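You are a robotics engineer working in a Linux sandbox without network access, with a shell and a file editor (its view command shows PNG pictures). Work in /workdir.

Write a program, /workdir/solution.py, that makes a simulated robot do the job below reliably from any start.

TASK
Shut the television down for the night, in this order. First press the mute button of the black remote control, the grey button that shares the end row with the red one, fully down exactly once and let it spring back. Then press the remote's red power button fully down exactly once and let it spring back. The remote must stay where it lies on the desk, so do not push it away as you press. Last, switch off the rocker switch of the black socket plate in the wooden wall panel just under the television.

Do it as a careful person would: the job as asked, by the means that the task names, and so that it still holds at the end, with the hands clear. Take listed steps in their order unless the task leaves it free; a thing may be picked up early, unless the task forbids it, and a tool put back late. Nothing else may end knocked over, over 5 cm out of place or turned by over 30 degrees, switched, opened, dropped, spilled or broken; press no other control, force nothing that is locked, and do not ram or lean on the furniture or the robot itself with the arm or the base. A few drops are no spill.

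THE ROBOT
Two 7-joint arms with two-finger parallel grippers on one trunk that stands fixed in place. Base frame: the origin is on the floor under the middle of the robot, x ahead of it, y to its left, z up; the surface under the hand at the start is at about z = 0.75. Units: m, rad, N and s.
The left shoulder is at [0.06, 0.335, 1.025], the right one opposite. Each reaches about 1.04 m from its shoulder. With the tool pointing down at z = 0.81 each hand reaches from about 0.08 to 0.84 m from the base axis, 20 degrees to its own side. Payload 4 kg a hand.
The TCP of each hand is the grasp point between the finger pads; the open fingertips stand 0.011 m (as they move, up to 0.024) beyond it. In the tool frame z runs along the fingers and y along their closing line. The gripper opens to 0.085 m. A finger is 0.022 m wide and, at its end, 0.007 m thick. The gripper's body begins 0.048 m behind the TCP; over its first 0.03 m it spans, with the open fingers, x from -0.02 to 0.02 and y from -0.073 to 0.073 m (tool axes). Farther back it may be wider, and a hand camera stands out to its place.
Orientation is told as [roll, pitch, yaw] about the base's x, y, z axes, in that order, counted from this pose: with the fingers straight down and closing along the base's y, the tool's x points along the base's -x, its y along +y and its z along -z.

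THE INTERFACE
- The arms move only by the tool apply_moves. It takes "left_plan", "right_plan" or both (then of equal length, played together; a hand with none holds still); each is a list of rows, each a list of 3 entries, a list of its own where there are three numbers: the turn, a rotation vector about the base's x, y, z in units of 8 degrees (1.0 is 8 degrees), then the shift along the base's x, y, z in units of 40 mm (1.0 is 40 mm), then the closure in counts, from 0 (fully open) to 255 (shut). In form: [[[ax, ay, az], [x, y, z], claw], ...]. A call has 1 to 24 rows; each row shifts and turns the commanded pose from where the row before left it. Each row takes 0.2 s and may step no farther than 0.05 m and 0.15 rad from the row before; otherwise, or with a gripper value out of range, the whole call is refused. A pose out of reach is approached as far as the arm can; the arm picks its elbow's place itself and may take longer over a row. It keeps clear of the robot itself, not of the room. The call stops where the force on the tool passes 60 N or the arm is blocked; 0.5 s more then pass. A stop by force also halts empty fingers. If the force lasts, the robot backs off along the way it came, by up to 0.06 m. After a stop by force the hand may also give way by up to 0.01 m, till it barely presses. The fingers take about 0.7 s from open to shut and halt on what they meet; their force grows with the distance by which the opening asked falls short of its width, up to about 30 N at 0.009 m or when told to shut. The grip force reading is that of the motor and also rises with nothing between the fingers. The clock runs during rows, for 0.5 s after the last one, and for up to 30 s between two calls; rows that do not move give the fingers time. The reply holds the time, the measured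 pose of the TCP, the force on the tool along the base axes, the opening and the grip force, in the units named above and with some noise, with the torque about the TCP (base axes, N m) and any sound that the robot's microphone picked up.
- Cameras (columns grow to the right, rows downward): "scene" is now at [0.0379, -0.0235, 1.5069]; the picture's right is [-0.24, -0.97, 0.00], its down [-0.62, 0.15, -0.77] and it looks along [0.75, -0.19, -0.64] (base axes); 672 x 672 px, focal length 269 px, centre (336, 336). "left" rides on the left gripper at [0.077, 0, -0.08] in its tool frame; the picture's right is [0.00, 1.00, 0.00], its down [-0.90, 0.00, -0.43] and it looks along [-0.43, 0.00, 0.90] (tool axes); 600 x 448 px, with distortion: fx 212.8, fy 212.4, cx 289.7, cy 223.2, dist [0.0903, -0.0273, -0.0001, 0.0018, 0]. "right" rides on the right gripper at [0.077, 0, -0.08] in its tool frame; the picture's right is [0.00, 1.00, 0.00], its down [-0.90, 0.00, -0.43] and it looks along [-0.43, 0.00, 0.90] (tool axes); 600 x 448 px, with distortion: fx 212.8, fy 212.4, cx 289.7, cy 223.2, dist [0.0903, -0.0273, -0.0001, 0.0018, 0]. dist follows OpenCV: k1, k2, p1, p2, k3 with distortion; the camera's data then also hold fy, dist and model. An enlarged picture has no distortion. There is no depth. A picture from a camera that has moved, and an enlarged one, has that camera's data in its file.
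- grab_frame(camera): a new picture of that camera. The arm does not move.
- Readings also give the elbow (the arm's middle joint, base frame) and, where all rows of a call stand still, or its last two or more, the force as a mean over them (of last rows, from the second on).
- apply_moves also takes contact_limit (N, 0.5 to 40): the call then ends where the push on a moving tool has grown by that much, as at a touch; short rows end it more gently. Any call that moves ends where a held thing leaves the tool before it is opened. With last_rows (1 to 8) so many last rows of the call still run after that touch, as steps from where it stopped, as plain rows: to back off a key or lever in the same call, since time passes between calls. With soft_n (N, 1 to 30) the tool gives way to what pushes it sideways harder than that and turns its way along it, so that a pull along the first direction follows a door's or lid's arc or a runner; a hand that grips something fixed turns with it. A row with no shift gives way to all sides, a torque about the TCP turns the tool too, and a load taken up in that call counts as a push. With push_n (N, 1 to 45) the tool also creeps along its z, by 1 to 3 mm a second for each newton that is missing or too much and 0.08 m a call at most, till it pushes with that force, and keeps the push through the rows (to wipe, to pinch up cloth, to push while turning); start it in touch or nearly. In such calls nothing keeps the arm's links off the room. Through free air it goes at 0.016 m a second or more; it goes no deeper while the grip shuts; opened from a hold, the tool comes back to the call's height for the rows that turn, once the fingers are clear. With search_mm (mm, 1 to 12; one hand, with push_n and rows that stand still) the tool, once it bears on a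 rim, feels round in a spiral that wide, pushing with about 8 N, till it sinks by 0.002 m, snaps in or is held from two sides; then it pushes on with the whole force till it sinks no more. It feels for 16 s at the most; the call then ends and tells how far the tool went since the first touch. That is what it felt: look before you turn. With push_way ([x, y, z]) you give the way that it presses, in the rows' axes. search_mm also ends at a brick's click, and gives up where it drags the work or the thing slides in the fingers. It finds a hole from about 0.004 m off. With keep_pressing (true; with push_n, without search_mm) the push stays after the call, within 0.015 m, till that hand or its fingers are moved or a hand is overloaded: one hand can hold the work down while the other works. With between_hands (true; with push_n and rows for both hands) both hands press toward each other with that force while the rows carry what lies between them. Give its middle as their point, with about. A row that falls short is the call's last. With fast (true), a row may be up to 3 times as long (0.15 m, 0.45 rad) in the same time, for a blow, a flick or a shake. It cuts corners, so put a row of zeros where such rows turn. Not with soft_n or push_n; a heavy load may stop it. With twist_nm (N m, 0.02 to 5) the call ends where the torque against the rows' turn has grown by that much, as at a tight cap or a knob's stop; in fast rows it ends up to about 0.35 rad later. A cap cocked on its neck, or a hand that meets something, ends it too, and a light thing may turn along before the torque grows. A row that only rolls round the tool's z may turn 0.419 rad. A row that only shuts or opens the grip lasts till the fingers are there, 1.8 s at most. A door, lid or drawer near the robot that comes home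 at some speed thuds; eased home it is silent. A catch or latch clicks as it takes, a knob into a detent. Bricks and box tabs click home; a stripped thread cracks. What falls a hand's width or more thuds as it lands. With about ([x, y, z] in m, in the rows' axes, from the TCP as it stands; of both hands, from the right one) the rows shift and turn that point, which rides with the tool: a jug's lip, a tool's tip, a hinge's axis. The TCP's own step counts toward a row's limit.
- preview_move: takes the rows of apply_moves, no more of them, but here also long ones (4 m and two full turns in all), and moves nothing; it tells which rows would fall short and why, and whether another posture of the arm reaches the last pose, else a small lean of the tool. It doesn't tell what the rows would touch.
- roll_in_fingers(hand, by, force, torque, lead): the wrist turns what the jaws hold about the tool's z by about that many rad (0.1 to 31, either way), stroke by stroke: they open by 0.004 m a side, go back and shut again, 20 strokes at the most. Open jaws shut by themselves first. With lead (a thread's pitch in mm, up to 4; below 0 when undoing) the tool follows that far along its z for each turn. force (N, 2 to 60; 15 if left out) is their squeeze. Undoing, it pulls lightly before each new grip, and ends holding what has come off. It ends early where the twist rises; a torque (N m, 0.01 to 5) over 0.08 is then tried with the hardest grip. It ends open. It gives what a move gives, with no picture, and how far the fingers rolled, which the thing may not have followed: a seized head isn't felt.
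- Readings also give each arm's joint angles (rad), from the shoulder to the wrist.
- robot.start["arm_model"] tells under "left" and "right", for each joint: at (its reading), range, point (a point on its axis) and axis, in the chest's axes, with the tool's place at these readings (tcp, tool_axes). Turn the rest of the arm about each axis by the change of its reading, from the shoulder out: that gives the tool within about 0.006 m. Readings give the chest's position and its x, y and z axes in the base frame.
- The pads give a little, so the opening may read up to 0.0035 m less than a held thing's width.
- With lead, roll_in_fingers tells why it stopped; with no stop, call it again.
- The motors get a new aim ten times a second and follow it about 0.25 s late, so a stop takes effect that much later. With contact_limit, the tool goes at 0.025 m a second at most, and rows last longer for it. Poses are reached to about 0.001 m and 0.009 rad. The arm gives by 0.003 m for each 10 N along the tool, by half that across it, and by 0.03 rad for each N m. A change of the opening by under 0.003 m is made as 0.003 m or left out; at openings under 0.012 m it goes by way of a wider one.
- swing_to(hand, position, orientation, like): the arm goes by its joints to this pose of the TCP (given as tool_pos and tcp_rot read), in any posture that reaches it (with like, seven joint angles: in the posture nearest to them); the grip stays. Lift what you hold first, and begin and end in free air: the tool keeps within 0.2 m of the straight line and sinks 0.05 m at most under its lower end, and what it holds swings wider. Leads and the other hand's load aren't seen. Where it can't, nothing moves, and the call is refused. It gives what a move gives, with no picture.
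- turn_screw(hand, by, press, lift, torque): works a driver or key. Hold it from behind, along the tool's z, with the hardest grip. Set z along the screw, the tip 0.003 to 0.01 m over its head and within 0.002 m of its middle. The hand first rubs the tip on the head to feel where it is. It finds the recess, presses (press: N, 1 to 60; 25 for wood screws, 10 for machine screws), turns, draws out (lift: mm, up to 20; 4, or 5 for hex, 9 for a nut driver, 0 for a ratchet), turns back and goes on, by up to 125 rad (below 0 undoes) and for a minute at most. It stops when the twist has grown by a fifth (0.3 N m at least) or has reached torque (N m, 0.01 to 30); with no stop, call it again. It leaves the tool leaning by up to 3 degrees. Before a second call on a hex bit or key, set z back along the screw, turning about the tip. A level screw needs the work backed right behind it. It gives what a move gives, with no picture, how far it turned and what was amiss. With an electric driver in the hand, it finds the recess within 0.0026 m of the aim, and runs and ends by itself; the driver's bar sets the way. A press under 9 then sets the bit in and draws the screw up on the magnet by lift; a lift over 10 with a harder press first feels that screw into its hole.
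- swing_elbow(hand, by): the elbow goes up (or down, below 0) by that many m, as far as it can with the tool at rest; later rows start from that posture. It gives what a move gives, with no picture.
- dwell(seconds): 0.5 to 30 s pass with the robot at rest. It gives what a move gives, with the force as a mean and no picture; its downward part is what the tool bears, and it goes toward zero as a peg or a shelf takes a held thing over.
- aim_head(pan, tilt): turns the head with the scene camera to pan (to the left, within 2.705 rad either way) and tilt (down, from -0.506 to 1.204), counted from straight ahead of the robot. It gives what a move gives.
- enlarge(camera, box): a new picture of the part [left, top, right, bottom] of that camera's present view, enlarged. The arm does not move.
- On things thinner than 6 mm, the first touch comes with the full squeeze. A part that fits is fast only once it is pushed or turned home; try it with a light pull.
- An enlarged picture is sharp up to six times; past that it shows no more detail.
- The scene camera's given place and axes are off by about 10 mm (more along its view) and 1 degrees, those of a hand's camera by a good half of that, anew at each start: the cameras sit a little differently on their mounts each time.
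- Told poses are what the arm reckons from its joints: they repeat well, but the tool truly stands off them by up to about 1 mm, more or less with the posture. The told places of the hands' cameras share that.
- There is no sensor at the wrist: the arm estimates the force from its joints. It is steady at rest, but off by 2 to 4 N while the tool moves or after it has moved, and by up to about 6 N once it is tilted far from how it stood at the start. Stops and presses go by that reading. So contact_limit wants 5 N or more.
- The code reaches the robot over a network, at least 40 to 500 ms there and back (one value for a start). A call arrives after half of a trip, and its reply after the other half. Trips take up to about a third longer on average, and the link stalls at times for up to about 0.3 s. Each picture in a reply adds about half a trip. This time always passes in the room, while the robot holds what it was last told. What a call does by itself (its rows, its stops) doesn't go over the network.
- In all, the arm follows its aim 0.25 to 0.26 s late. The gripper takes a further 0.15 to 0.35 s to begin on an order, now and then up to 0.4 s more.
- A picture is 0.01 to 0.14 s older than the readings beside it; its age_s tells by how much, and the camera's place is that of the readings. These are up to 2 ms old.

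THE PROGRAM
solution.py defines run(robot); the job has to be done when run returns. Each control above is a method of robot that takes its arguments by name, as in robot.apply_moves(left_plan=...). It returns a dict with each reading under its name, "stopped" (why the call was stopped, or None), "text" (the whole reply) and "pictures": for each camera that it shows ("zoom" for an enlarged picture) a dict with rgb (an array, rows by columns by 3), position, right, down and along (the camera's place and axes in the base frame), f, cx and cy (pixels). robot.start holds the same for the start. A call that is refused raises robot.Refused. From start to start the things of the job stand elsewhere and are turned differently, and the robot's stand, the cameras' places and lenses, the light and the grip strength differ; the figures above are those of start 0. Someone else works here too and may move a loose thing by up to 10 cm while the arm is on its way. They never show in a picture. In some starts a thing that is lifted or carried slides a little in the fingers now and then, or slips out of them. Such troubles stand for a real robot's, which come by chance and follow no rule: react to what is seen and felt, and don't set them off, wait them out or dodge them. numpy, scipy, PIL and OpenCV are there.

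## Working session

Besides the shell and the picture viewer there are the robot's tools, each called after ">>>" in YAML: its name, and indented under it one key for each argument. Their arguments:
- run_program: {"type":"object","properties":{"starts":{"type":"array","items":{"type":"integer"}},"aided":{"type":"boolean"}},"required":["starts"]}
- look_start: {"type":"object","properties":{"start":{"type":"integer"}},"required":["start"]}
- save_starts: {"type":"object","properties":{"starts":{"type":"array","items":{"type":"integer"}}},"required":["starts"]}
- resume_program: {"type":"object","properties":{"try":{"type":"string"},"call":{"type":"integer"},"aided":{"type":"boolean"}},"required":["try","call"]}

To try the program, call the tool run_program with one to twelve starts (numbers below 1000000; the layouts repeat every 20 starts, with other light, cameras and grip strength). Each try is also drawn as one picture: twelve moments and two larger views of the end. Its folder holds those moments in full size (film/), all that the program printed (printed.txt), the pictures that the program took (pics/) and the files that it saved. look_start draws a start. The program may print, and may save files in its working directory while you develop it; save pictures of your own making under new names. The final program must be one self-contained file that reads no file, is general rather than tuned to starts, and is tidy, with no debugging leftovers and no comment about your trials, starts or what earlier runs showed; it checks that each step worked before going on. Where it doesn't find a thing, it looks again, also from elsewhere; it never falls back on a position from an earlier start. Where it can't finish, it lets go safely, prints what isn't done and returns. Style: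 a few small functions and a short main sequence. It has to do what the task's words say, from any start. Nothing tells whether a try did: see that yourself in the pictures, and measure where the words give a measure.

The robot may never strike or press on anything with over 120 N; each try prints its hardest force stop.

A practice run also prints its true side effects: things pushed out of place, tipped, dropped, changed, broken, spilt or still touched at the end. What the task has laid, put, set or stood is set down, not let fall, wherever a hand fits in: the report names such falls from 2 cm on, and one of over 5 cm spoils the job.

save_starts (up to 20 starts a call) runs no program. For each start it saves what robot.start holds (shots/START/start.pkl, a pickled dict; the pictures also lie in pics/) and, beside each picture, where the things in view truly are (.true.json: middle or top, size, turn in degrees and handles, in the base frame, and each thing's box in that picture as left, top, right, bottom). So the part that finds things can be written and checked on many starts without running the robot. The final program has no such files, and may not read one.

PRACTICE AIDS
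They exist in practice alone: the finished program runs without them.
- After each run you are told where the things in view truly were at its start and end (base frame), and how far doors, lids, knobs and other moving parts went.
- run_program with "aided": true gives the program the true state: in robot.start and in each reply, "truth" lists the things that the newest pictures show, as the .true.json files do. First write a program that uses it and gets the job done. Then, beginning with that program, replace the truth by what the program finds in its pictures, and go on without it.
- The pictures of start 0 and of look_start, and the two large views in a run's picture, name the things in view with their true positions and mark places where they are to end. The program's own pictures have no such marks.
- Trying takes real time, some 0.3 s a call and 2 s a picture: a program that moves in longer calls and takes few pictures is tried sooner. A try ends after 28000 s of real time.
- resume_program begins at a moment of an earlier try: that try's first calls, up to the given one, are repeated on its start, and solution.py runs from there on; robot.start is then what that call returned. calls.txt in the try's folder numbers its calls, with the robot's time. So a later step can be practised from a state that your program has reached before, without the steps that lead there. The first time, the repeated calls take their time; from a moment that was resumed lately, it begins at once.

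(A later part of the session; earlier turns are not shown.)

>>> run_program:
  starts: [102,111,112,113,114,115,116,117,118,119]

```text
start 102: the program ran to its end; ended at 101 s after 70 calls; force stops 0; side effects: none; picture: runs/031_start102/film.png
truly, at the start (base frame, m): remote mute button middle [0.696, 0.096, 0.769], slid to -0.0 (shut 0.0, open 0.002); remote power button middle [0.717, 0.11, 0.769], slid to -0.0 (shut 0.0, open 0.002); spare socket switch middle [0.991, -0.153, 0.814], turned to 14.0 degrees (shut 0.0, open 14.0); television remote middle [0.672, 0.157, 0.759], turned -148.0 degrees; teaspoon middle [0.505, -0.35, 0.757], turned 98.0 degrees; teaspoon middle [0.55, -0.345, 0.757], turned 94.0 degrees; coaster middle [0.38, -0.32, 0.753], turned -78.0 degrees; mug middle [0.65, -0.285, 0.792], turned -140.0 degrees; remote channel down button middle [0.644, 0.178, 0.769], slid to -0.0 (shut 0.0, open 0.002); mug middle [0.61, -0.145, 0.792], turned -125.0 degrees; remote channel up button middle [0.653, 0.164, 0.769], slid to -0.0 (shut 0.0, open 0.002); spray bottle middle [0.665, 0.314, 0.853], turned -165.0 degrees; remote volume down button middle [0.665, 0.192, 0.769], slid to -0.0 (shut 0.0, open 0.002); remote volume up button middle [0.674, 0.177, 0.769], slid to -0.0 (shut 0.0, open 0.002); remote number zero button middle [0.675, 0.153, 0.769], slid to -0.0 (shut 0.0, open 0.002); remote number nine button middle [0.672, 0.134, 0.769], slid to -0.0 (shut 0.0, open 0.002)
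truly, at the end (base frame, m): remote mute button middle [0.694, 0.096, 0.769], slid to -0.0 (shut 0.0, open 0.002); spare socket switch middle [0.991, -0.153, 0.814], turned to -0.0 degrees (shut 0.0, open 14.0); television remote middle [0.671, 0.157, 0.759], turned -148.0 degrees; used tea bag middle [0.495, -0.525, 0.759]; tea bag dish middle [0.495, -0.525, 0.758], turned -90.0 degrees; tea caddy lid middle [0.637, -0.515, 0.791], turned to -0.0 degrees (shut 0.0, open 100.0); tea caddy middle [0.64, -0.515, 0.768], turned -90.0 degrees; teaspoon middle [0.505, -0.35, 0.757], turned 98.0 degrees; teaspoon middle [0.55, -0.345, 0.757], turned 94.0 degrees; coaster middle [0.38, -0.32, 0.753], turned -78.0 degrees; kettle switch middle [0.828, 0.484, 0.947], turned to 0.0 degrees (shut 0.0, open 14.0); spray bottle middle [0.665, 0.314, 0.853], turned -165.0 degrees; red cloth middle [0.682, 0.419, 0.761], its own corners [[0.625, 0.364, 0.756], [0.609, 0.376, 0.757], [0.744, 0.379, 0.759], [0.758, 0.386, 0.756]], 43% lying open; kettle lid middle [0.834, 0.585, 0.942], turned to -0.0 degrees (shut 0.0, open 80.0); mug middle [0.65, -0.285, 0.792], turned -140.0 degrees; tray middle [0.71, 0.383, 0.759], turned -93.0 degrees
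truly, parts that move: remote mute button slides from 0 (shut) to 2 (open) mm: -0 at the start, -0 to 2 on the way, -0 at the end; remote power button slides from 0 (shut) to 2 (open) mm: -0 at the start, -0 to 2 on the way, -0 at the end; spare socket switch turns from 0 (shut) to 14 (open) degrees: 14 at the start, -0 to 14 on the way, -0 at the end; remote channel down button slides from 0 (shut) to 2 (open) mm: -0 at the start, -0 to -0 on the way, -0 at the end; remote channel up button slides from 0 (shut) to 2 (open) mm: -0 at the start, -0 to -0 on the way, -0 at the end; remote volume down button slides from 0 (shut) to 2 (open) mm: -0 at the start, -0 to -0 on the way, -0 at the end; remote volume up button slides from 0 (shut) to 2 (open) mm: -0 at the start, -0 to -0 on the way, -0 at the end; remote number zero button slides from 0 (shut) to 2 (open) mm: -0 at the start, -0 to -0 on the way, -0 at the end
mute button pressed
power button pressed
socket switched off

start 111: the program ran to its end; ended at 93 s after 72 calls; force stops 0; side effects: none; picture: runs/031_start111/film.png
truly, at the start (base frame, m): remote power button middle [0.764, 0.128, 0.769], slid to -0.0 (shut 0.0, open 0.002); spare socket switch middle [0.941, -0.153, 0.814], turned to 14.0 degrees (shut 0.0, open 14.0); television remote middle [0.701, 0.113, 0.759], turned -88.0 degrees; mug middle [0.56, -0.145, 0.792], turned -125.0 degrees; mug middle [0.6, -0.285, 0.792], turned -140.0 degrees; teaspoon middle [0.5, -0.345, 0.757], turned 94.0 degrees; teaspoon middle [0.455, -0.35, 0.757], turned 98.0 degrees; spray bottle middle [0.615, 0.314, 0.853], turned -165.0 degrees; sugar pot middle [0.725, -0.245, 0.771], turned -90.0 degrees; coaster middle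 [0.33, -0.32, 0.753], turned -78.0 degrees; instant coffee pot middle [0.725, -0.355, 0.771], turned -90.0 degrees; remote volume down button middle [0.668, 0.124, 0.769], slid to -0.0 (shut 0.0, open 0.002); remote volume up button middle [0.685, 0.125, 0.769], slid to -0.0 (shut 0.0, open 0.002); remote channel down button middle [0.669, 0.099, 0.769], slid to -0.0 (shut 0.0, open 0.002); red cloth middle [0.632, 0.419, 0.761], its own corners [[0.575, 0.364, 0.756], [0.559, 0.376, 0.757], [0.694, 0.379, 0.759], [0.708, 0.386, 0.756]], 43% lying open; tray middle [0.66, 0.383, 0.759], turned -93.0 degrees
truly, at the end (base frame, m): remote mute button middle [0.766, 0.104, 0.769], slid to -0.0 (shut 0.0, open 0.002); spare socket switch middle [0.941, -0.153, 0.814], turned to -0.0 degrees (shut 0.0, open 14.0); television remote middle [0.702, 0.114, 0.759], turned -88.0 degrees; tea caddy lid middle [0.587, -0.515, 0.791], turned to -0.0 degrees (shut 0.0, open 100.0); used tea bag middle [0.445, -0.525, 0.759]; tea bag dish middle [0.445, -0.525, 0.758], turned -90.0 degrees; tea caddy middle [0.59, -0.515, 0.768], turned -90.0 degrees; kettle switch middle [0.778, 0.484, 0.947], turned to 0.0 degrees (shut 0.0, open 14.0); kettle lid middle [0.784, 0.586, 0.942], turned to -0.0 degrees (shut 0.0, open 80.0); teaspoon middle [0.455, -0.35, 0.757], turned 98.0 degrees; spray bottle middle [0.615, 0.314, 0.853], turned -165.0 degrees; red cloth middle [0.632, 0.419, 0.761], its own corners [[0.575, 0.364, 0.756], [0.559, 0.376, 0.757], [0.694, 0.379, 0.759], [0.708, 0.386, 0.756]], 43% lying open; teaspoon middle [0.5, -0.345, 0.757], turned 94.0 degrees; lid middle [0.83, -0.43, 0.96], turned -110.0 degrees; coaster middle [0.33, -0.32, 0.753], turned -78.0 degrees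; mug middle [0.6, -0.285, 0.792], turned -140.0 degrees
truly, parts that move: remote power button slides from 0 (shut) to 2 (open) mm: -0 at the start, -0 to 2 on the way, -0 at the end; spare socket switch turns from 0 (shut) to 14 (open) degrees: 14 at the start, -0 to 14 on the way, -0 at the end; remote volume down button slides from 0 (shut) to 2 (open) mm: -0 at the start, -0 to -0 on the way, -0 at the end; remote volume up button slides from 0 (shut) to 2 (open) mm: -0 at the start, -0 to -0 on the way, -0 at the end; remote channel down button slides from 0 (shut) to 2 (open) mm: -0 at the start, -0 to -0 on the way, -0 at the end; kettle lid turns from 0 (shut) to 80 (open) degrees: -0 at the start, -0 to -0 on the way, -0 at the end; remote channel up button slides from 0 (shut) to 2 (open) mm: -0 at the start, -0 to -0 on the way, -0 at the end; tea caddy lid turns from 0 (shut) to 100 (open) degrees: -0 at the start, -0 to -0 on the way, -0 at the end
mute button pressed
power button pressed
socket switched off

start 112: the program ran to its end; ended at 97 s after 71 calls; force stops 0; side effects: none; picture: runs/031_start112/film.png
truly, at the start (base frame, m): remote mute button middle [0.367, -0.105, 0.769], slid to -0.0 (shut 0.0, open 0.002); remote power button middle [0.378, -0.083, 0.769], slid to -0.0 (shut 0.0, open 0.002); spare socket switch middle [0.941, -0.153, 0.814], turned to 14.0 degrees (shut 0.0, open 14.0); television remote middle [0.315, -0.066, 0.759], turned -116.0 degrees; spray trigger middle [0.637, 0.32, 0.917], turned to -0.0 degrees (shut 0.0, open 20.0); spray bottle middle [0.615, 0.314, 0.853], turned -165.0 degrees; teaspoon middle [0.455, -0.35, 0.757], turned 98.0 degrees; mug middle [0.6, -0.285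, 0.792], turned -140.0 degrees; teaspoon middle [0.5, -0.345, 0.757], turned 94.0 degrees; mug middle [0.56, -0.145, 0.792], turned -125.0 degrees; coaster middle [0.33, -0.32, 0.753], turned -78.0 degrees; remote number one button middle [0.362, -0.075, 0.769], slid to -0.0 (shut 0.0, open 0.002); tray middle [0.66, 0.383, 0.759], turned -93.0 degrees; remote number four button middle [0.35, -0.069, 0.769], slid to -0.0 (shut 0.0, open 0.002); remote number seven button middle [0.337, -0.063, 0.769], slid to -0.0 (shut 0.0, open 0.002); middle desk drawer middle [0.42, 0.148, 0.628], slid to 0.0 (shut 0.0, open 0.35)
truly, at the end (base frame, m): remote mute button middle [0.366, -0.106, 0.769], slid to -0.0 (shut 0.0, open 0.002); remote power button middle [0.378, -0.084, 0.769], slid to -0.0 (shut 0.0, open 0.002); spare socket switch middle [0.941, -0.153, 0.814], turned to -0.0 degrees (shut 0.0, open 14.0); television remote middle [0.315, -0.067, 0.759], turned -117.0 degrees; spray trigger middle [0.637, 0.32, 0.917], turned to -0.0 degrees (shut 0.0, open 20.0); tea caddy lid middle [0.587, -0.515, 0.791], turned to -0.0 degrees (shut 0.0, open 100.0); used tea bag middle [0.445, -0.525, 0.759]; tea bag dish middle [0.445, -0.525, 0.758], turned -90.0 degrees; tea caddy middle [0.59, -0.515, 0.768], turned -90.0 degrees; kettle switch middle [0.778, 0.484, 0.947], turned to 0.0 degrees (shut 0.0, open 14.0); kettle lid middle [0.784, 0.585, 0.942], turned to -0.0 degrees (shut 0.0, open 80.0); teaspoon middle [0.455, -0.35, 0.757], turned 98.0 degrees; spray bottle middle [0.615, 0.314, 0.853], turned -165.0 degrees; red cloth middle [0.632, 0.419, 0.761], its own corners [[0.575, 0.364, 0.756], [0.559, 0.376, 0.757], [0.694, 0.379, 0.759], [0.708, 0.386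, 0.756]], 43% lying open; teaspoon middle [0.5, -0.345, 0.757], turned 94.0 degrees; lid middle [0.83, -0.43, 0.96], turned -110.0 degrees
truly, parts that move: remote mute button slides from 0 (shut) to 2 (open) mm: -0 at the start, -0 to 2 on the way, -0 at the end; remote power button slides from 0 (shut) to 2 (open) mm: -0 at the start, -0 to 2 on the way, -0 at the end; spare socket switch turns from 0 (shut) to 14 (open) degrees: 14 at the start, -0 to 14 on the way, -0 at the end; spray trigger turns from 0 (shut) to 20 (open) degrees: -0 at the start, -0 to -0 on the way, -0 at the end; remote number one button slides from 0 (shut) to 2 (open) mm: -0 at the start, -0 to -0 on the way, -0 at the end; remote number four button slides from 0 (shut) to 2 (open) mm: -0 at the start, -0 to -0 on the way, -0 at the end; remote number seven button slides from 0 (shut) to 2 (open) mm: -0 at the start, -0 to -0 on the way, -0 at the end; middle desk drawer slides from 0 (shut) to 350 (open) mm: 0 at the start, 0 to 0 on the way, 0 at the end
mute button pressed
power button pressed
socket switched off

start 113: the program ran to its end; ended at 105 s after 75 calls; force stops 0; side effects: none; picture: runs/031_start113/film.png
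truly, at the start (base frame, m): remote mute button middle [0.427, 0.128, 0.769], slid to -0.0 (shut 0.0, open 0.002); remote power button middle [0.409, 0.145, 0.769], slid to -0.0 (shut 0.0, open 0.002); spare socket switch middle [0.991, -0.153, 0.814], turned to 14.0 degrees (shut 0.0, open 14.0); television remote middle [0.375, 0.09, 0.759], turned -43.0 degrees; spray bottle middle [0.665, 0.314, 0.853], turned -165.0 degrees; teaspoon middle [0.505, -0.35, 0.757], turned 98.0 degrees; teaspoon middle [0.55, -0.345, 0.757], turned 94.0 degrees; red cloth middle [0.682, 0.419, 0.761], its own corners [[0.625, 0.364, 0.756], [0.609, 0.376, 0.757], [0.744, 0.379, 0.759], [0.758, 0.386, 0.756]], 43% lying open; tray middle [0.71, 0.383, 0.759], turned -93.0 degrees; mug middle [0.61, -0.145, 0.792], turned -125.0 degrees; mug middle [0.65, -0.285, 0.792], turned -140.0 degrees; coaster middle [0.38, -0.32, 0.753], turned -78.0 degrees; remote number three button middle [0.416, 0.115, 0.769], slid to -0.0 (shut 0.0, open 0.002); remote number two button middle [0.406, 0.124, 0.769], slid to -0.0 (shut 0.0, open 0.002); remote number one button middle [0.397, 0.132, 0.769], slid to -0.0 (shut 0.0, open 0.002); remote number six button middle [0.406, 0.105, 0.769], slid to -0.0 (shut 0.0, open 0.002)
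truly, at the end (base frame, m): remote mute button middle [0.426, 0.128, 0.769], slid to -0.0 (shut 0.0, open 0.002); spare socket switch middle [0.991, -0.153, 0.814], turned to -0.0 degrees (shut 0.0, open 14.0); television remote middle [0.374, 0.09, 0.759], turned -43.0 degrees; used tea bag middle [0.495, -0.525, 0.759]; tea bag dish middle [0.495, -0.525, 0.758], turned -90.0 degrees; tea caddy lid middle [0.637, -0.515, 0.791], turned to -0.0 degrees (shut 0.0, open 100.0); tea caddy middle [0.64, -0.515, 0.768], turned -90.0 degrees; teaspoon middle [0.505, -0.35, 0.757], turned 98.0 degrees; coaster middle [0.38, -0.32, 0.753], turned -78.0 degrees; teaspoon middle [0.55, -0.345, 0.757], turned 94.0 degrees; kettle switch middle [0.828, 0.484, 0.947], turned to 0.0 degrees (shut 0.0, open 14.0); spray bottle middle [0.665, 0.314, 0.853], turned -165.0 degrees; red cloth middle [0.682, 0.419, 0.761], its own corners [[0.625, 0.364, 0.756], [0.609, 0.376, 0.757], [0.744, 0.379, 0.759], [0.758, 0.386, 0.756]], 43% lying open; kettle lid middle [0.834, 0.586, 0.942], turned to -0.0 degrees (shut 0.0, open 80.0); mug middle [0.65, -0.285, 0.792], turned -140.0 degrees; tray middle [0.71, 0.383, 0.759], turned -93.0 degrees
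truly, parts that move: remote mute button slides from 0 (shut) to 2 (open) mm: -0 at the start, -0 to 2 on the way, -0 at the end; remote power button slides from 0 (shut) to 2 (open) mm: -0 at the start, -0 to 2 on the way, -0 at the end; spare socket switch turns from 0 (shut) to 14 (open) degrees: 14 at the start, -0 to 14 on the way, -0 at the end; remote number three button slides from 0 (shut) to 2 (open) mm: -0 at the start, -0 to -0 on the way, -0 at the end; remote number two button slides from 0 (shut) to 2 (open) mm: -0 at the start, -0 to -0 on the way, -0 at the end; remote number one button slides from 0 (shut) to 2 (open) mm: -0 at the start, -0 to -0 on the way, -0 at the end; remote number six button slides from 0 (shut) to 2 (open) mm: -0 at the start, -0 to -0 on the way, -0 at the end; kettle switch turns from 0 (shut) to 14 (open) degrees: 0 at the start, 0 to 0 on the way, 0 at the end
mute button pressed
power button pressed
socket switched off

start 114: the program ran to its end; ended at 105 s after 78 calls; force stops 0; side effects: none; picture: runs/031_start114/film.png
truly, at the start (base frame, m): remote mute button middle [0.667, 0.047, 0.769], slid to -0.0 (shut 0.0, open 0.002); remote power button middle [0.692, 0.053, 0.769], slid to -0.0 (shut 0.0, open 0.002); spare socket switch middle [0.991, -0.153, 0.814], turned to 14.0 degrees (shut 0.0, open 14.0); television remote middle [0.665, 0.112, 0.759], turned -166.0 degrees; mug middle [0.65, -0.285, 0.792], turned -140.0 degrees; teaspoon middle [0.55, -0.345, 0.757], turned 94.0 degrees; mug middle [0.61, -0.145, 0.792], turned -125.0 degrees; teaspoon middle [0.505, -0.35, 0.757], turned 98.0 degrees; remote channel down button middle [0.645, 0.141, 0.769], slid to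 -0.0 (shut 0.0, open 0.002); remote channel up button middle [0.649, 0.125, 0.769], slid to -0.0 (shut 0.0, open 0.002); coaster middle [0.38, -0.32, 0.753], turned -78.0 degrees; remote volume down button middle [0.669, 0.147, 0.769], slid to -0.0 (shut 0.0, open 0.002); spray bottle middle [0.665, 0.314, 0.853], turned -165.0 degrees; remote volume up button middle [0.673, 0.131, 0.769], slid to -0.0 (shut 0.0, open 0.002); remote number nine button middle [0.657, 0.091, 0.769], slid to -0.0 (shut 0.0, open 0.002); remote number zero button middle [0.666, 0.107, 0.769], slid to -0.0 (shut 0.0, open 0.002)
truly, at the end (base frame, m): remote mute button middle [0.666, 0.048, 0.769], slid to -0.0 (shut 0.0, open 0.002); spare socket switch middle [0.991, -0.153, 0.814], turned to -0.0 degrees (shut 0.0, open 14.0); television remote middle [0.663, 0.113, 0.759], turned -167.0 degrees; used tea bag middle [0.495, -0.525, 0.759]; tea bag dish middle [0.495, -0.525, 0.758], turned -90.0 degrees; tea caddy lid middle [0.637, -0.515, 0.791], turned to -0.0 degrees (shut 0.0, open 100.0); tea caddy middle [0.64, -0.515, 0.768], turned -90.0 degrees; teaspoon middle [0.505, -0.35, 0.757], turned 98.0 degrees; teaspoon middle [0.55, -0.345, 0.757], turned 94.0 degrees; coaster middle [0.38, -0.32, 0.753], turned -78.0 degrees; kettle switch middle [0.828, 0.484, 0.947], turned to 0.0 degrees (shut 0.0, open 14.0); spray bottle middle [0.665, 0.314, 0.853], turned -165.0 degrees; red cloth middle [0.682, 0.419, 0.761], its own corners [[0.625, 0.364, 0.756], [0.609, 0.376, 0.757], [0.744, 0.379, 0.759], [0.758, 0.386, 0.756]], 43% lying open; kettle lid middle [0.834, 0.586, 0.942], turned to -0.0 degrees (shut 0.0, open 80.0); mug middle [0.65, -0.285, 0.792], turned -140.0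 degrees; tray middle [0.71, 0.383, 0.759], turned -93.0 degrees
truly, parts that move: remote mute button slides from 0 (shut) to 2 (open) mm: -0 at the start, -0 to 2 on the way, -0 at the end; remote power button slides from 0 (shut) to 2 (open) mm: -0 at the start, -0 to 2 on the way, -0 at the end; spare socket switch turns from 0 (shut) to 14 (open) degrees: 14 at the start, -0 to 14 on the way, -0 at the end; remote channel down button slides from 0 (shut) to 2 (open) mm: -0 at the start, -0 to -0 on the way, -0 at the end; remote channel up button slides from 0 (shut) to 2 (open) mm: -0 at the start, -0 to -0 on the way, -0 at the end; remote volume down button slides from 0 (shut) to 2 (open) mm: -0 at the start, -0 to -0 on the way, -0 at the end; remote volume up button slides from 0 (shut) to 2 (open) mm: -0 at the start, -0 to -0 on the way, -0 at the end; remote number nine button slides from 0 (shut) to 2 (open) mm: -0 at the start, -0 to -0 on the way, -0 at the end
mute button pressed
power button pressed
socket switched off

start 115: the program ran to its end; ended at 97 s after 72 calls; force stops 0; side effects: none; picture: runs/031_start115/film.png
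truly, at the start (base frame, m): remote mute button middle [0.352, 0.255, 0.769], slid to -0.0 (shut 0.0, open 0.002); remote power button middle [0.35, 0.23, 0.769], slid to -0.0 (shut 0.0, open 0.002); spare socket switch middle [0.941, -0.153, 0.814], turned to 14.0 degrees (shut 0.0, open 14.0); television remote middle [0.415, 0.237, 0.759], turned 85.0 degrees; mug middle [0.56, -0.145, 0.792], turned -125.0 degrees; mug middle [0.6, -0.285, 0.792], turned -140.0 degrees; remote channel down button middle [0.449, 0.247, 0.769], slid to -0.0 (shut 0.0, open 0.002); remote channel up button middle [0.432, 0.248, 0.769], slid to -0.0 (shut 0.0, open 0.002); remote volume down button middle [0.447, 0.222, 0.769], slid to -0.0 (shut 0.0, open 0.002); remote number zero button middle [0.41, 0.238, 0.769], slid to -0.0 (shut 0.0, open 0.002); remote volume up button middle [0.43, 0.223, 0.769], slid to -0.0 (shut 0.0, open 0.002); remote number nine button middle [0.397, 0.251, 0.769], slid to -0.0 (shut 0.0, open 0.002); remote number eight button middle [0.396, 0.239, 0.769], slid to -0.0 (shut 0.0, open 0.002); spray bottle middle [0.615, 0.314, 0.853], turned -165.0 degrees; remote number six button middle [0.383, 0.252, 0.769], slid to -0.0 (shut 0.0, open 0.002); remote number seven button middle [0.395, 0.226, 0.769], slid to -0.0 (shut 0.0, open 0.002)
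truly, at the end (base frame, m): spare socket switch middle [0.941, -0.153, 0.814], turned to -0.0 degrees (shut 0.0, open 14.0); television remote middle [0.414, 0.237, 0.759], turned 85.0 degrees; tea caddy lid middle [0.587, -0.515, 0.791], turned to -0.0 degrees (shut 0.0, open 100.0); used tea bag middle [0.445, -0.525, 0.759]; tea bag dish middle [0.445, -0.525, 0.758], turned -90.0 degrees; tea caddy middle [0.59, -0.515, 0.768], turned -90.0 degrees; kettle switch middle [0.778, 0.484, 0.947], turned to 0.0 degrees (shut 0.0, open 14.0); kettle lid middle [0.784, 0.585, 0.942], turned to -0.0 degrees (shut 0.0, open 80.0); teaspoon middle [0.455, -0.35, 0.757], turned 98.0 degrees; spray bottle middle [0.615, 0.314, 0.853], turned -165.0 degrees; red cloth middle [0.632, 0.419, 0.761], its own corners [[0.575, 0.364, 0.756], [0.559, 0.376, 0.757], [0.694, 0.379, 0.759], [0.708, 0.386, 0.756]], 43% lying open; teaspoon middle [0.5, -0.345, 0.757], turned 94.0 degrees; lid middle [0.83, -0.43, 0.96], turned -110.0 degrees; coaster middle [0.33, -0.32, 0.753], turned -78.0 degrees; mug middle [0.6, -0.285, 0.792], turned -140.0 degrees; tray middle [0.66, 0.383, 0.759], turned -93.0 degrees
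truly, parts that move: remote mute button slides from 0 (shut) to 2 (open) mm: -0 at the start, -0 to 2 on the way, -0 at the end; remote power button slides from 0 (shut) to 2 (open) mm: -0 at the start, -0 to 2 on the way, -0 at the end; spare socket switch turns from 0 (shut) to 14 (open) degrees: 14 at the start, -0 to 14 on the way, -0 at the end; remote channel down button slides from 0 (shut) to 2 (open) mm: -0 at the start, -0 to -0 on the way, -0 at the end; remote channel up button slides from 0 (shut) to 2 (open) mm: -0 at the start, -0 to -0 on the way, -0 at the end; remote volume down button slides from 0 (shut) to 2 (open) mm: -0 at the start, -0 to -0 on the way, -0 at the end; remote number zero button slides from 0 (shut) to 2 (open) mm: -0 at the start, -0 to -0 on the way, -0 at the end; remote volume up button slides from 0 (shut) to 2 (open) mm: -0 at the start, -0 to -0 on the way, -0 at the end
mute button pressed
power button pressed
socket switched off

start 116: the program ran to its end; ended at 130 s after 73 calls; force stops 0; side effects: none; picture: runs/031_start116/film.png
truly, at the start (base frame, m): remote mute button middle [0.383, -0.013, 0.769], slid to -0.0 (shut 0.0, open 0.002); remote power button middle [0.378, 0.011, 0.769], slid to -0.0 (shut 0.0, open 0.002); spare socket switch middle [0.941, -0.153, 0.814], turned to 14.0 degrees (shut 0.0, open 14.0); television remote middle [0.318, -0.014, 0.759], turned -79.0 degrees; mug middle [0.6, -0.285, 0.792], turned -140.0 degrees; spray bottle middle [0.615, 0.314, 0.853], turned -165.0 degrees; teaspoon middle [0.5, -0.345, 0.757], turned 94.0 degrees; teaspoon middle [0.455, -0.35, 0.757], turned 98.0 degrees; mug middle [0.56, -0.145, 0.792], turned -125.0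 degrees; instant coffee pot middle [0.725, -0.355, 0.771], turned -90.0 degrees; lid middle [0.835, -0.32, 0.96], turned -80.0 degrees; sugar pot middle [0.725, -0.245, 0.771], turned -90.0 degrees; tea caddy lid middle [0.587, -0.515, 0.791], turned to -0.0 degrees (shut 0.0, open 100.0); remote number one button middle [0.362, 0.008, 0.769], slid to -0.0 (shut 0.0, open 0.002); remote number two button middle [0.364, -0.004, 0.769], slid to -0.0 (shut 0.0, open 0.002); tea caddy middle [0.59, -0.515, 0.768], turned -90.0 degrees
truly, at the end (base frame, m): remote mute button middle [0.382, -0.015, 0.769], slid to -0.0 (shut 0.0, open 0.002); remote power button middle [0.378, 0.009, 0.769], slid to -0.0 (shut 0.0, open 0.002); spare socket switch middle [0.941, -0.153, 0.814], turned to -0.0 degrees (shut 0.0, open 14.0); television remote middle [0.318, -0.015, 0.759], turned -79.0 degrees; tea caddy lid middle [0.587, -0.515, 0.791], turned to -0.0 degrees (shut 0.0, open 100.0); used tea bag middle [0.445, -0.525, 0.759]; tea bag dish middle [0.445, -0.525, 0.758], turned -90.0 degrees; tea caddy middle [0.59, -0.515, 0.768], turned -90.0 degrees; kettle switch middle [0.778, 0.484, 0.947], turned to 0.0 degrees (shut 0.0, open 14.0); kettle lid middle [0.784, 0.585, 0.942], turned to -0.0 degrees (shut 0.0, open 80.0); teaspoon middle [0.455, -0.35, 0.757], turned 98.0 degrees; spray bottle middle [0.615, 0.314, 0.853], turned -165.0 degrees; red cloth middle [0.632, 0.419, 0.761], its own corners [[0.575, 0.364, 0.756], [0.559, 0.376, 0.757], [0.694, 0.379, 0.759], [0.708, 0.386, 0.756]], 43% lying open; teaspoon middle [0.5, -0.345, 0.757], turned 94.0 degrees; lid middle [0.83, -0.43, 0.96], turned -110.0 degrees; coaster middle [0.33, -0.32, 0.753], turned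 -78.0 degrees
truly, parts that move: remote mute button slides from 0 (shut) to 2 (open) mm: -0 at the start, -0 to 2 on the way, -0 at the end; remote power button slides from 0 (shut) to 2 (open) mm: -0 at the start, -0 to 2 on the way, -0 at the end; spare socket switch turns from 0 (shut) to 14 (open) degrees: 14 at the start, -0 to 14 on the way, -0 at the end; tea caddy lid turns from 0 (shut) to 100 (open) degrees: -0 at the start, -0 to -0 on the way, -0 at the end; remote number one button slides from 0 (shut) to 2 (open) mm: -0 at the start, -0 to -0 on the way, -0 at the end; remote number two button slides from 0 (shut) to 2 (open) mm: -0 at the start, -0 to -0 on the way, -0 at the end; kettle switch turns from 0 (shut) to 14 (open) degrees: 0 at the start, 0 to 0 on the way, 0 at the end; kettle lid turns from 0 (shut) to 80 (open) degrees: -0 at the start, -0 to -0 on the way, -0 at the end
mute button pressed
power button pressed
socket switched off

start 117: the program ran to its end; ended at 96 s after 71 calls; force stops 0; side effects: none; picture: runs/031_start117/film.png
truly, at the start (base frame, m): remote mute button middle [0.411, -0.204, 0.769], slid to -0.0 (shut 0.0, open 0.002); remote power button middle [0.434, -0.195, 0.769], slid to -0.0 (shut 0.0, open 0.002); spare socket switch middle [0.941, -0.153, 0.814], turned to 14.0 degrees (shut 0.0, open 14.0); television remote middle [0.399, -0.14, 0.759], turned -158.0 degrees; tea caddy lid middle [0.587, -0.515, 0.791], turned to -0.0 degrees (shut 0.0, open 100.0); tea caddy middle [0.59, -0.515, 0.768], turned -90.0 degrees; lid middle [0.83, -0.43, 0.96], turned -110.0 degrees; spray trigger middle [0.637, 0.32, 0.917], turned to -0.0 degrees (shut 0.0, open 20.0);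 used tea bag middle [0.445, -0.525, 0.759]; tea bag dish middle [0.445, -0.525, 0.758], turned -90.0 degrees; instant coffee pot middle [0.725, -0.355, 0.771], turned -90.0 degrees; sparkling water bottle middle [0.83, -0.43, 0.856], turned -110.0 degrees; mug middle [0.6, -0.285, 0.792], turned -140.0 degrees; spray bottle middle [0.615, 0.314, 0.853], turned -165.0 degrees; teaspoon middle [0.5, -0.345, 0.757], turned 94.0 degrees; lid middle [0.835, -0.32, 0.96], turned -80.0 degrees
truly, at the end (base frame, m): remote mute button middle [0.41, -0.204, 0.769], slid to -0.0 (shut 0.0, open 0.002); remote power button middle [0.433, -0.195, 0.769], slid to -0.0 (shut 0.0, open 0.002); spare socket switch middle [0.941, -0.153, 0.814], turned to -0.0 degrees (shut 0.0, open 14.0); television remote middle [0.398, -0.141, 0.759], turned -158.0 degrees; spray trigger middle [0.637, 0.32, 0.917], turned to -0.0 degrees (shut 0.0, open 20.0); tea caddy lid middle [0.587, -0.515, 0.791], turned to -0.0 degrees (shut 0.0, open 100.0); used tea bag middle [0.445, -0.525, 0.759]; tea bag dish middle [0.445, -0.525, 0.758], turned -90.0 degrees; tea caddy middle [0.59, -0.515, 0.768], turned -90.0 degrees; kettle switch middle [0.778, 0.484, 0.947], turned to 0.0 degrees (shut 0.0, open 14.0); kettle lid middle [0.784, 0.585, 0.942], turned to -0.0 degrees (shut 0.0, open 80.0); teaspoon middle [0.455, -0.35, 0.757], turned 98.0 degrees; spray bottle middle [0.615, 0.314, 0.853], turned -165.0 degrees; red cloth middle [0.632, 0.419, 0.761], its own corners [[0.575, 0.364, 0.756], [0.559, 0.376, 0.757], [0.694, 0.379, 0.759], [0.708, 0.386, 0.756]], 43% lying open; teaspoon middle [0.5, -0.345, 0.757], turned 94.0 degrees; lid middle [0.83, -0.43, 0.96], turned -110.0 degrees
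truly, parts that move: remote mute button slides from 0 (shut) to 2 (open) mm: -0 at the start, -0 to 2 on the way, -0 at the end; remote power button slides from 0 (shut) to 2 (open) mm: -0 at the start, -0 to 2 on the way, -0 at the end; spare socket switch turns from 0 (shut) to 14 (open) degrees: 14 at the start, -0 to 14 on the way, -0 at the end; tea caddy lid turns from 0 (shut) to 100 (open) degrees: -0 at the start, -0 to -0 on the way, -0 at the end; spray trigger turns from 0 (shut) to 20 (open) degrees: -0 at the start, -0 to -0 on the way, -0 at the end; kettle switch turns from 0 (shut) to 14 (open) degrees: 0 at the start, 0 to 0 on the way, 0 at the end; kettle lid turns from 0 (shut) to 80 (open) degrees: -0 at the start, -0 to -0 on the way, -0 at the end; remote number three button slides from 0 (shut) to 2 (open) mm: -0 at the start, -0 to -0 on the way, -0 at the end
mute button pressed
power button pressed
socket switched off

start 118: the program ran to its end; ended at 110 s after 69 calls; force stops 0; side effects: none; picture: runs/031_start118/film.png
truly, at the start (base frame, m): spare socket switch middle [0.941, -0.153, 0.814], turned to 14.0 degrees (shut 0.0, open 14.0); television remote middle [0.284, -0.007, 0.759], turned 80.0 degrees; spray trigger middle [0.637, 0.32, 0.917], turned to -0.0 degrees (shut 0.0, open 20.0); spray bottle middle [0.615, 0.314, 0.853], turned -165.0 degrees; mug middle [0.56, -0.145, 0.792], turned -125.0 degrees; mug middle [0.6, -0.285, 0.792], turned -140.0 degrees; teaspoon middle [0.5, -0.345, 0.757], turned 94.0 degrees; teaspoon middle [0.455, -0.35, 0.757], turned 98.0 degrees; remote channel down button middle [0.319, 0.0, 0.769], slid to -0.0 (shut 0.0, open 0.002); remote channel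 up button middle [0.302, 0.003, 0.769], slid to -0.0 (shut 0.0, open 0.002); remote volume down button middle [0.314, -0.025, 0.769], slid to -0.0 (shut 0.0, open 0.002); remote volume up button middle [0.298, -0.022, 0.769], slid to -0.0 (shut 0.0, open 0.002); remote number zero button middle [0.279, -0.006, 0.769], slid to -0.0 (shut 0.0, open 0.002); coaster middle [0.33, -0.32, 0.753], turned -78.0 degrees; tray middle [0.66, 0.383, 0.759], turned -93.0 degrees; middle desk drawer middle [0.42, 0.148, 0.628], slid to 0.0 (shut 0.0, open 0.35)
truly, at the end (base frame, m): remote mute button middle [0.223, 0.017, 0.769], slid to -0.0 (shut 0.0, open 0.002); spare socket switch middle [0.941, -0.153, 0.814], turned to -0.0 degrees (shut 0.0, open 14.0); television remote middle [0.283, -0.006, 0.759], turned 80.0 degrees; tea caddy lid middle [0.587, -0.515, 0.791], turned to -0.0 degrees (shut 0.0, open 100.0); used tea bag middle [0.445, -0.525, 0.759]; tea bag dish middle [0.445, -0.525, 0.758], turned -90.0 degrees; tea caddy middle [0.59, -0.515, 0.768], turned -90.0 degrees; kettle switch middle [0.778, 0.484, 0.947], turned to 0.0 degrees (shut 0.0, open 14.0); kettle lid middle [0.784, 0.585, 0.942], turned to -0.0 degrees (shut 0.0, open 80.0); teaspoon middle [0.455, -0.35, 0.757], turned 98.0 degrees; spray bottle middle [0.615, 0.314, 0.853], turned -165.0 degrees; red cloth middle [0.632, 0.419, 0.761], its own corners [[0.575, 0.364, 0.756], [0.559, 0.376, 0.757], [0.694, 0.379, 0.759], [0.708, 0.386, 0.756]], 43% lying open; teaspoon middle [0.5, -0.345, 0.757], turned 94.0 degrees; lid middle [0.83, -0.43, 0.96], turned -110.0 degrees; coaster middle [0.33, -0.32, 0.753], turned -78.0 degrees; mug middle [0.6, -0.285, 0.792], turned -140.0 degrees
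truly, parts that move: spare socket switch turns from 0 (shut) to 14 (open) degrees: 14 at the start, -0 to 14 on the way, -0 at the end; spray trigger turns from 0 (shut) to 20 (open) degrees: -0 at the start, -0 to -0 on the way, -0 at the end; remote channel down button slides from 0 (shut) to 2 (open) mm: -0 at the start, -0 to -0 on the way, -0 at the end; remote channel up button slides from 0 (shut) to 2 (open) mm: -0 at the start, -0 to -0 on the way, -0 at the end; remote volume down button slides from 0 (shut) to 2 (open) mm: -0 at the start, -0 to -0 on the way, -0 at the end; remote volume up button slides from 0 (shut) to 2 (open) mm: -0 at the start, -0 to -0 on the way, -0 at the end; remote number zero button slides from 0 (shut) to 2 (open) mm: -0 at the start, -0 to -0 on the way, -0 at the end; middle desk drawer slides from 0 (shut) to 350 (open) mm: 0 at the start, 0 to 0 on the way, 0 at the end
mute button pressed
power button pressed
socket switched off

start 119: the program ran to its end; ended at 118 s after 73 calls; force stops 0; side effects: none; picture: runs/031_start119/film.png
truly, at the start (base frame, m): remote power button middle [0.734, -0.012, 0.769], slid to -0.0 (shut 0.0, open 0.002); spare socket switch middle [0.941, -0.153, 0.814], turned to 14.0 degrees (shut 0.0, open 14.0); television remote middle [0.67, -0.026, 0.759], turned -89.0 degrees; spray trigger middle [0.637, 0.32, 0.917], turned to -0.0 degrees (shut 0.0, open 20.0); mug middle [0.56, -0.145, 0.792], turned -125.0 degrees; mug middle [0.6, -0.285, 0.792], turned -140.0 degrees; remote volume down button middle [0.637, -0.014, 0.769], slid to -0.0 (shut 0.0, open 0.002); teaspoon middle [0.5, -0.345, 0.757], turned 94.0 degrees; remote volume up button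 middle [0.654, -0.014, 0.769], slid to -0.0 (shut 0.0, open 0.002); spray bottle middle [0.615, 0.314, 0.853], turned -165.0 degrees; teaspoon middle [0.455, -0.35, 0.757], turned 98.0 degrees; remote channel down button middle [0.637, -0.039, 0.769], slid to -0.0 (shut 0.0, open 0.002); remote channel up button middle [0.654, -0.039, 0.769], slid to -0.0 (shut 0.0, open 0.002); remote number seven button middle [0.689, -0.013, 0.769], slid to -0.0 (shut 0.0, open 0.002); remote number four button middle [0.703, -0.013, 0.769], slid to -0.0 (shut 0.0, open 0.002); remote number one button middle [0.717, -0.012, 0.769], slid to -0.0 (shut 0.0, open 0.002)
truly, at the end (base frame, m): remote power button middle [0.732, -0.013, 0.769], slid to -0.0 (shut 0.0, open 0.002); spare socket switch middle [0.941, -0.153, 0.814], turned to -0.0 degrees (shut 0.0, open 14.0); television remote middle [0.669, -0.027, 0.759], turned -89.0 degrees; spray trigger middle [0.637, 0.32, 0.917], turned to -0.0 degrees (shut 0.0, open 20.0); tea caddy lid middle [0.587, -0.515, 0.791], turned to -0.0 degrees (shut 0.0, open 100.0); used tea bag middle [0.445, -0.525, 0.759]; tea bag dish middle [0.445, -0.525, 0.758], turned -90.0 degrees; tea caddy middle [0.59, -0.515, 0.768], turned -90.0 degrees; kettle switch middle [0.778, 0.484, 0.947], turned to 0.0 degrees (shut 0.0, open 14.0); kettle lid middle [0.784, 0.585, 0.942], turned to -0.0 degrees (shut 0.0, open 80.0); teaspoon middle [0.455, -0.35, 0.757], turned 98.0 degrees; spray bottle middle [0.615, 0.314, 0.853], turned -165.0 degrees; red cloth middle [0.632, 0.419, 0.761], its own corners [[0.575, 0.364, 0.756], [0.559, 0.376, 0.757], [0.694, 0.379, 0.759], [0.708, 0.386, 0.756]], 43% lying open; teaspoon middle [0.5, -0.345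, 0.757], turned 94.0 degrees; lid middle [0.83, -0.43, 0.96], turned -110.0 degrees; coaster middle [0.33, -0.32, 0.753], turned -78.0 degrees
truly, parts that move: remote power button slides from 0 (shut) to 2 (open) mm: -0 at the start, -0 to 2 on the way, -0 at the end; spare socket switch turns from 0 (shut) to 14 (open) degrees: 14 at the start, -0 to 14 on the way, -0 at the end; spray trigger turns from 0 (shut) to 20 (open) degrees: -0 at the start, -0 to -0 on the way, -0 at the end; remote volume down button slides from 0 (shut) to 2 (open) mm: -0 at the start, -0 to -0 on the way, -0 at the end; remote volume up button slides from 0 (shut) to 2 (open) mm: -0 at the start, -0 to -0 on the way, -0 at the end; remote channel down button slides from 0 (shut) to 2 (open) mm: -0 at the start, -0 to -0 on the way, -0 at the end; remote channel up button slides from 0 (shut) to 2 (open) mm: -0 at the start, -0 to -0 on the way, -0 at the end; remote number seven button slides from 0 (shut) to 2 (open) mm: -0 at the start, -0 to -0 on the way, -0 at the end
mute button pressed
power button pressed
socket switched off
```

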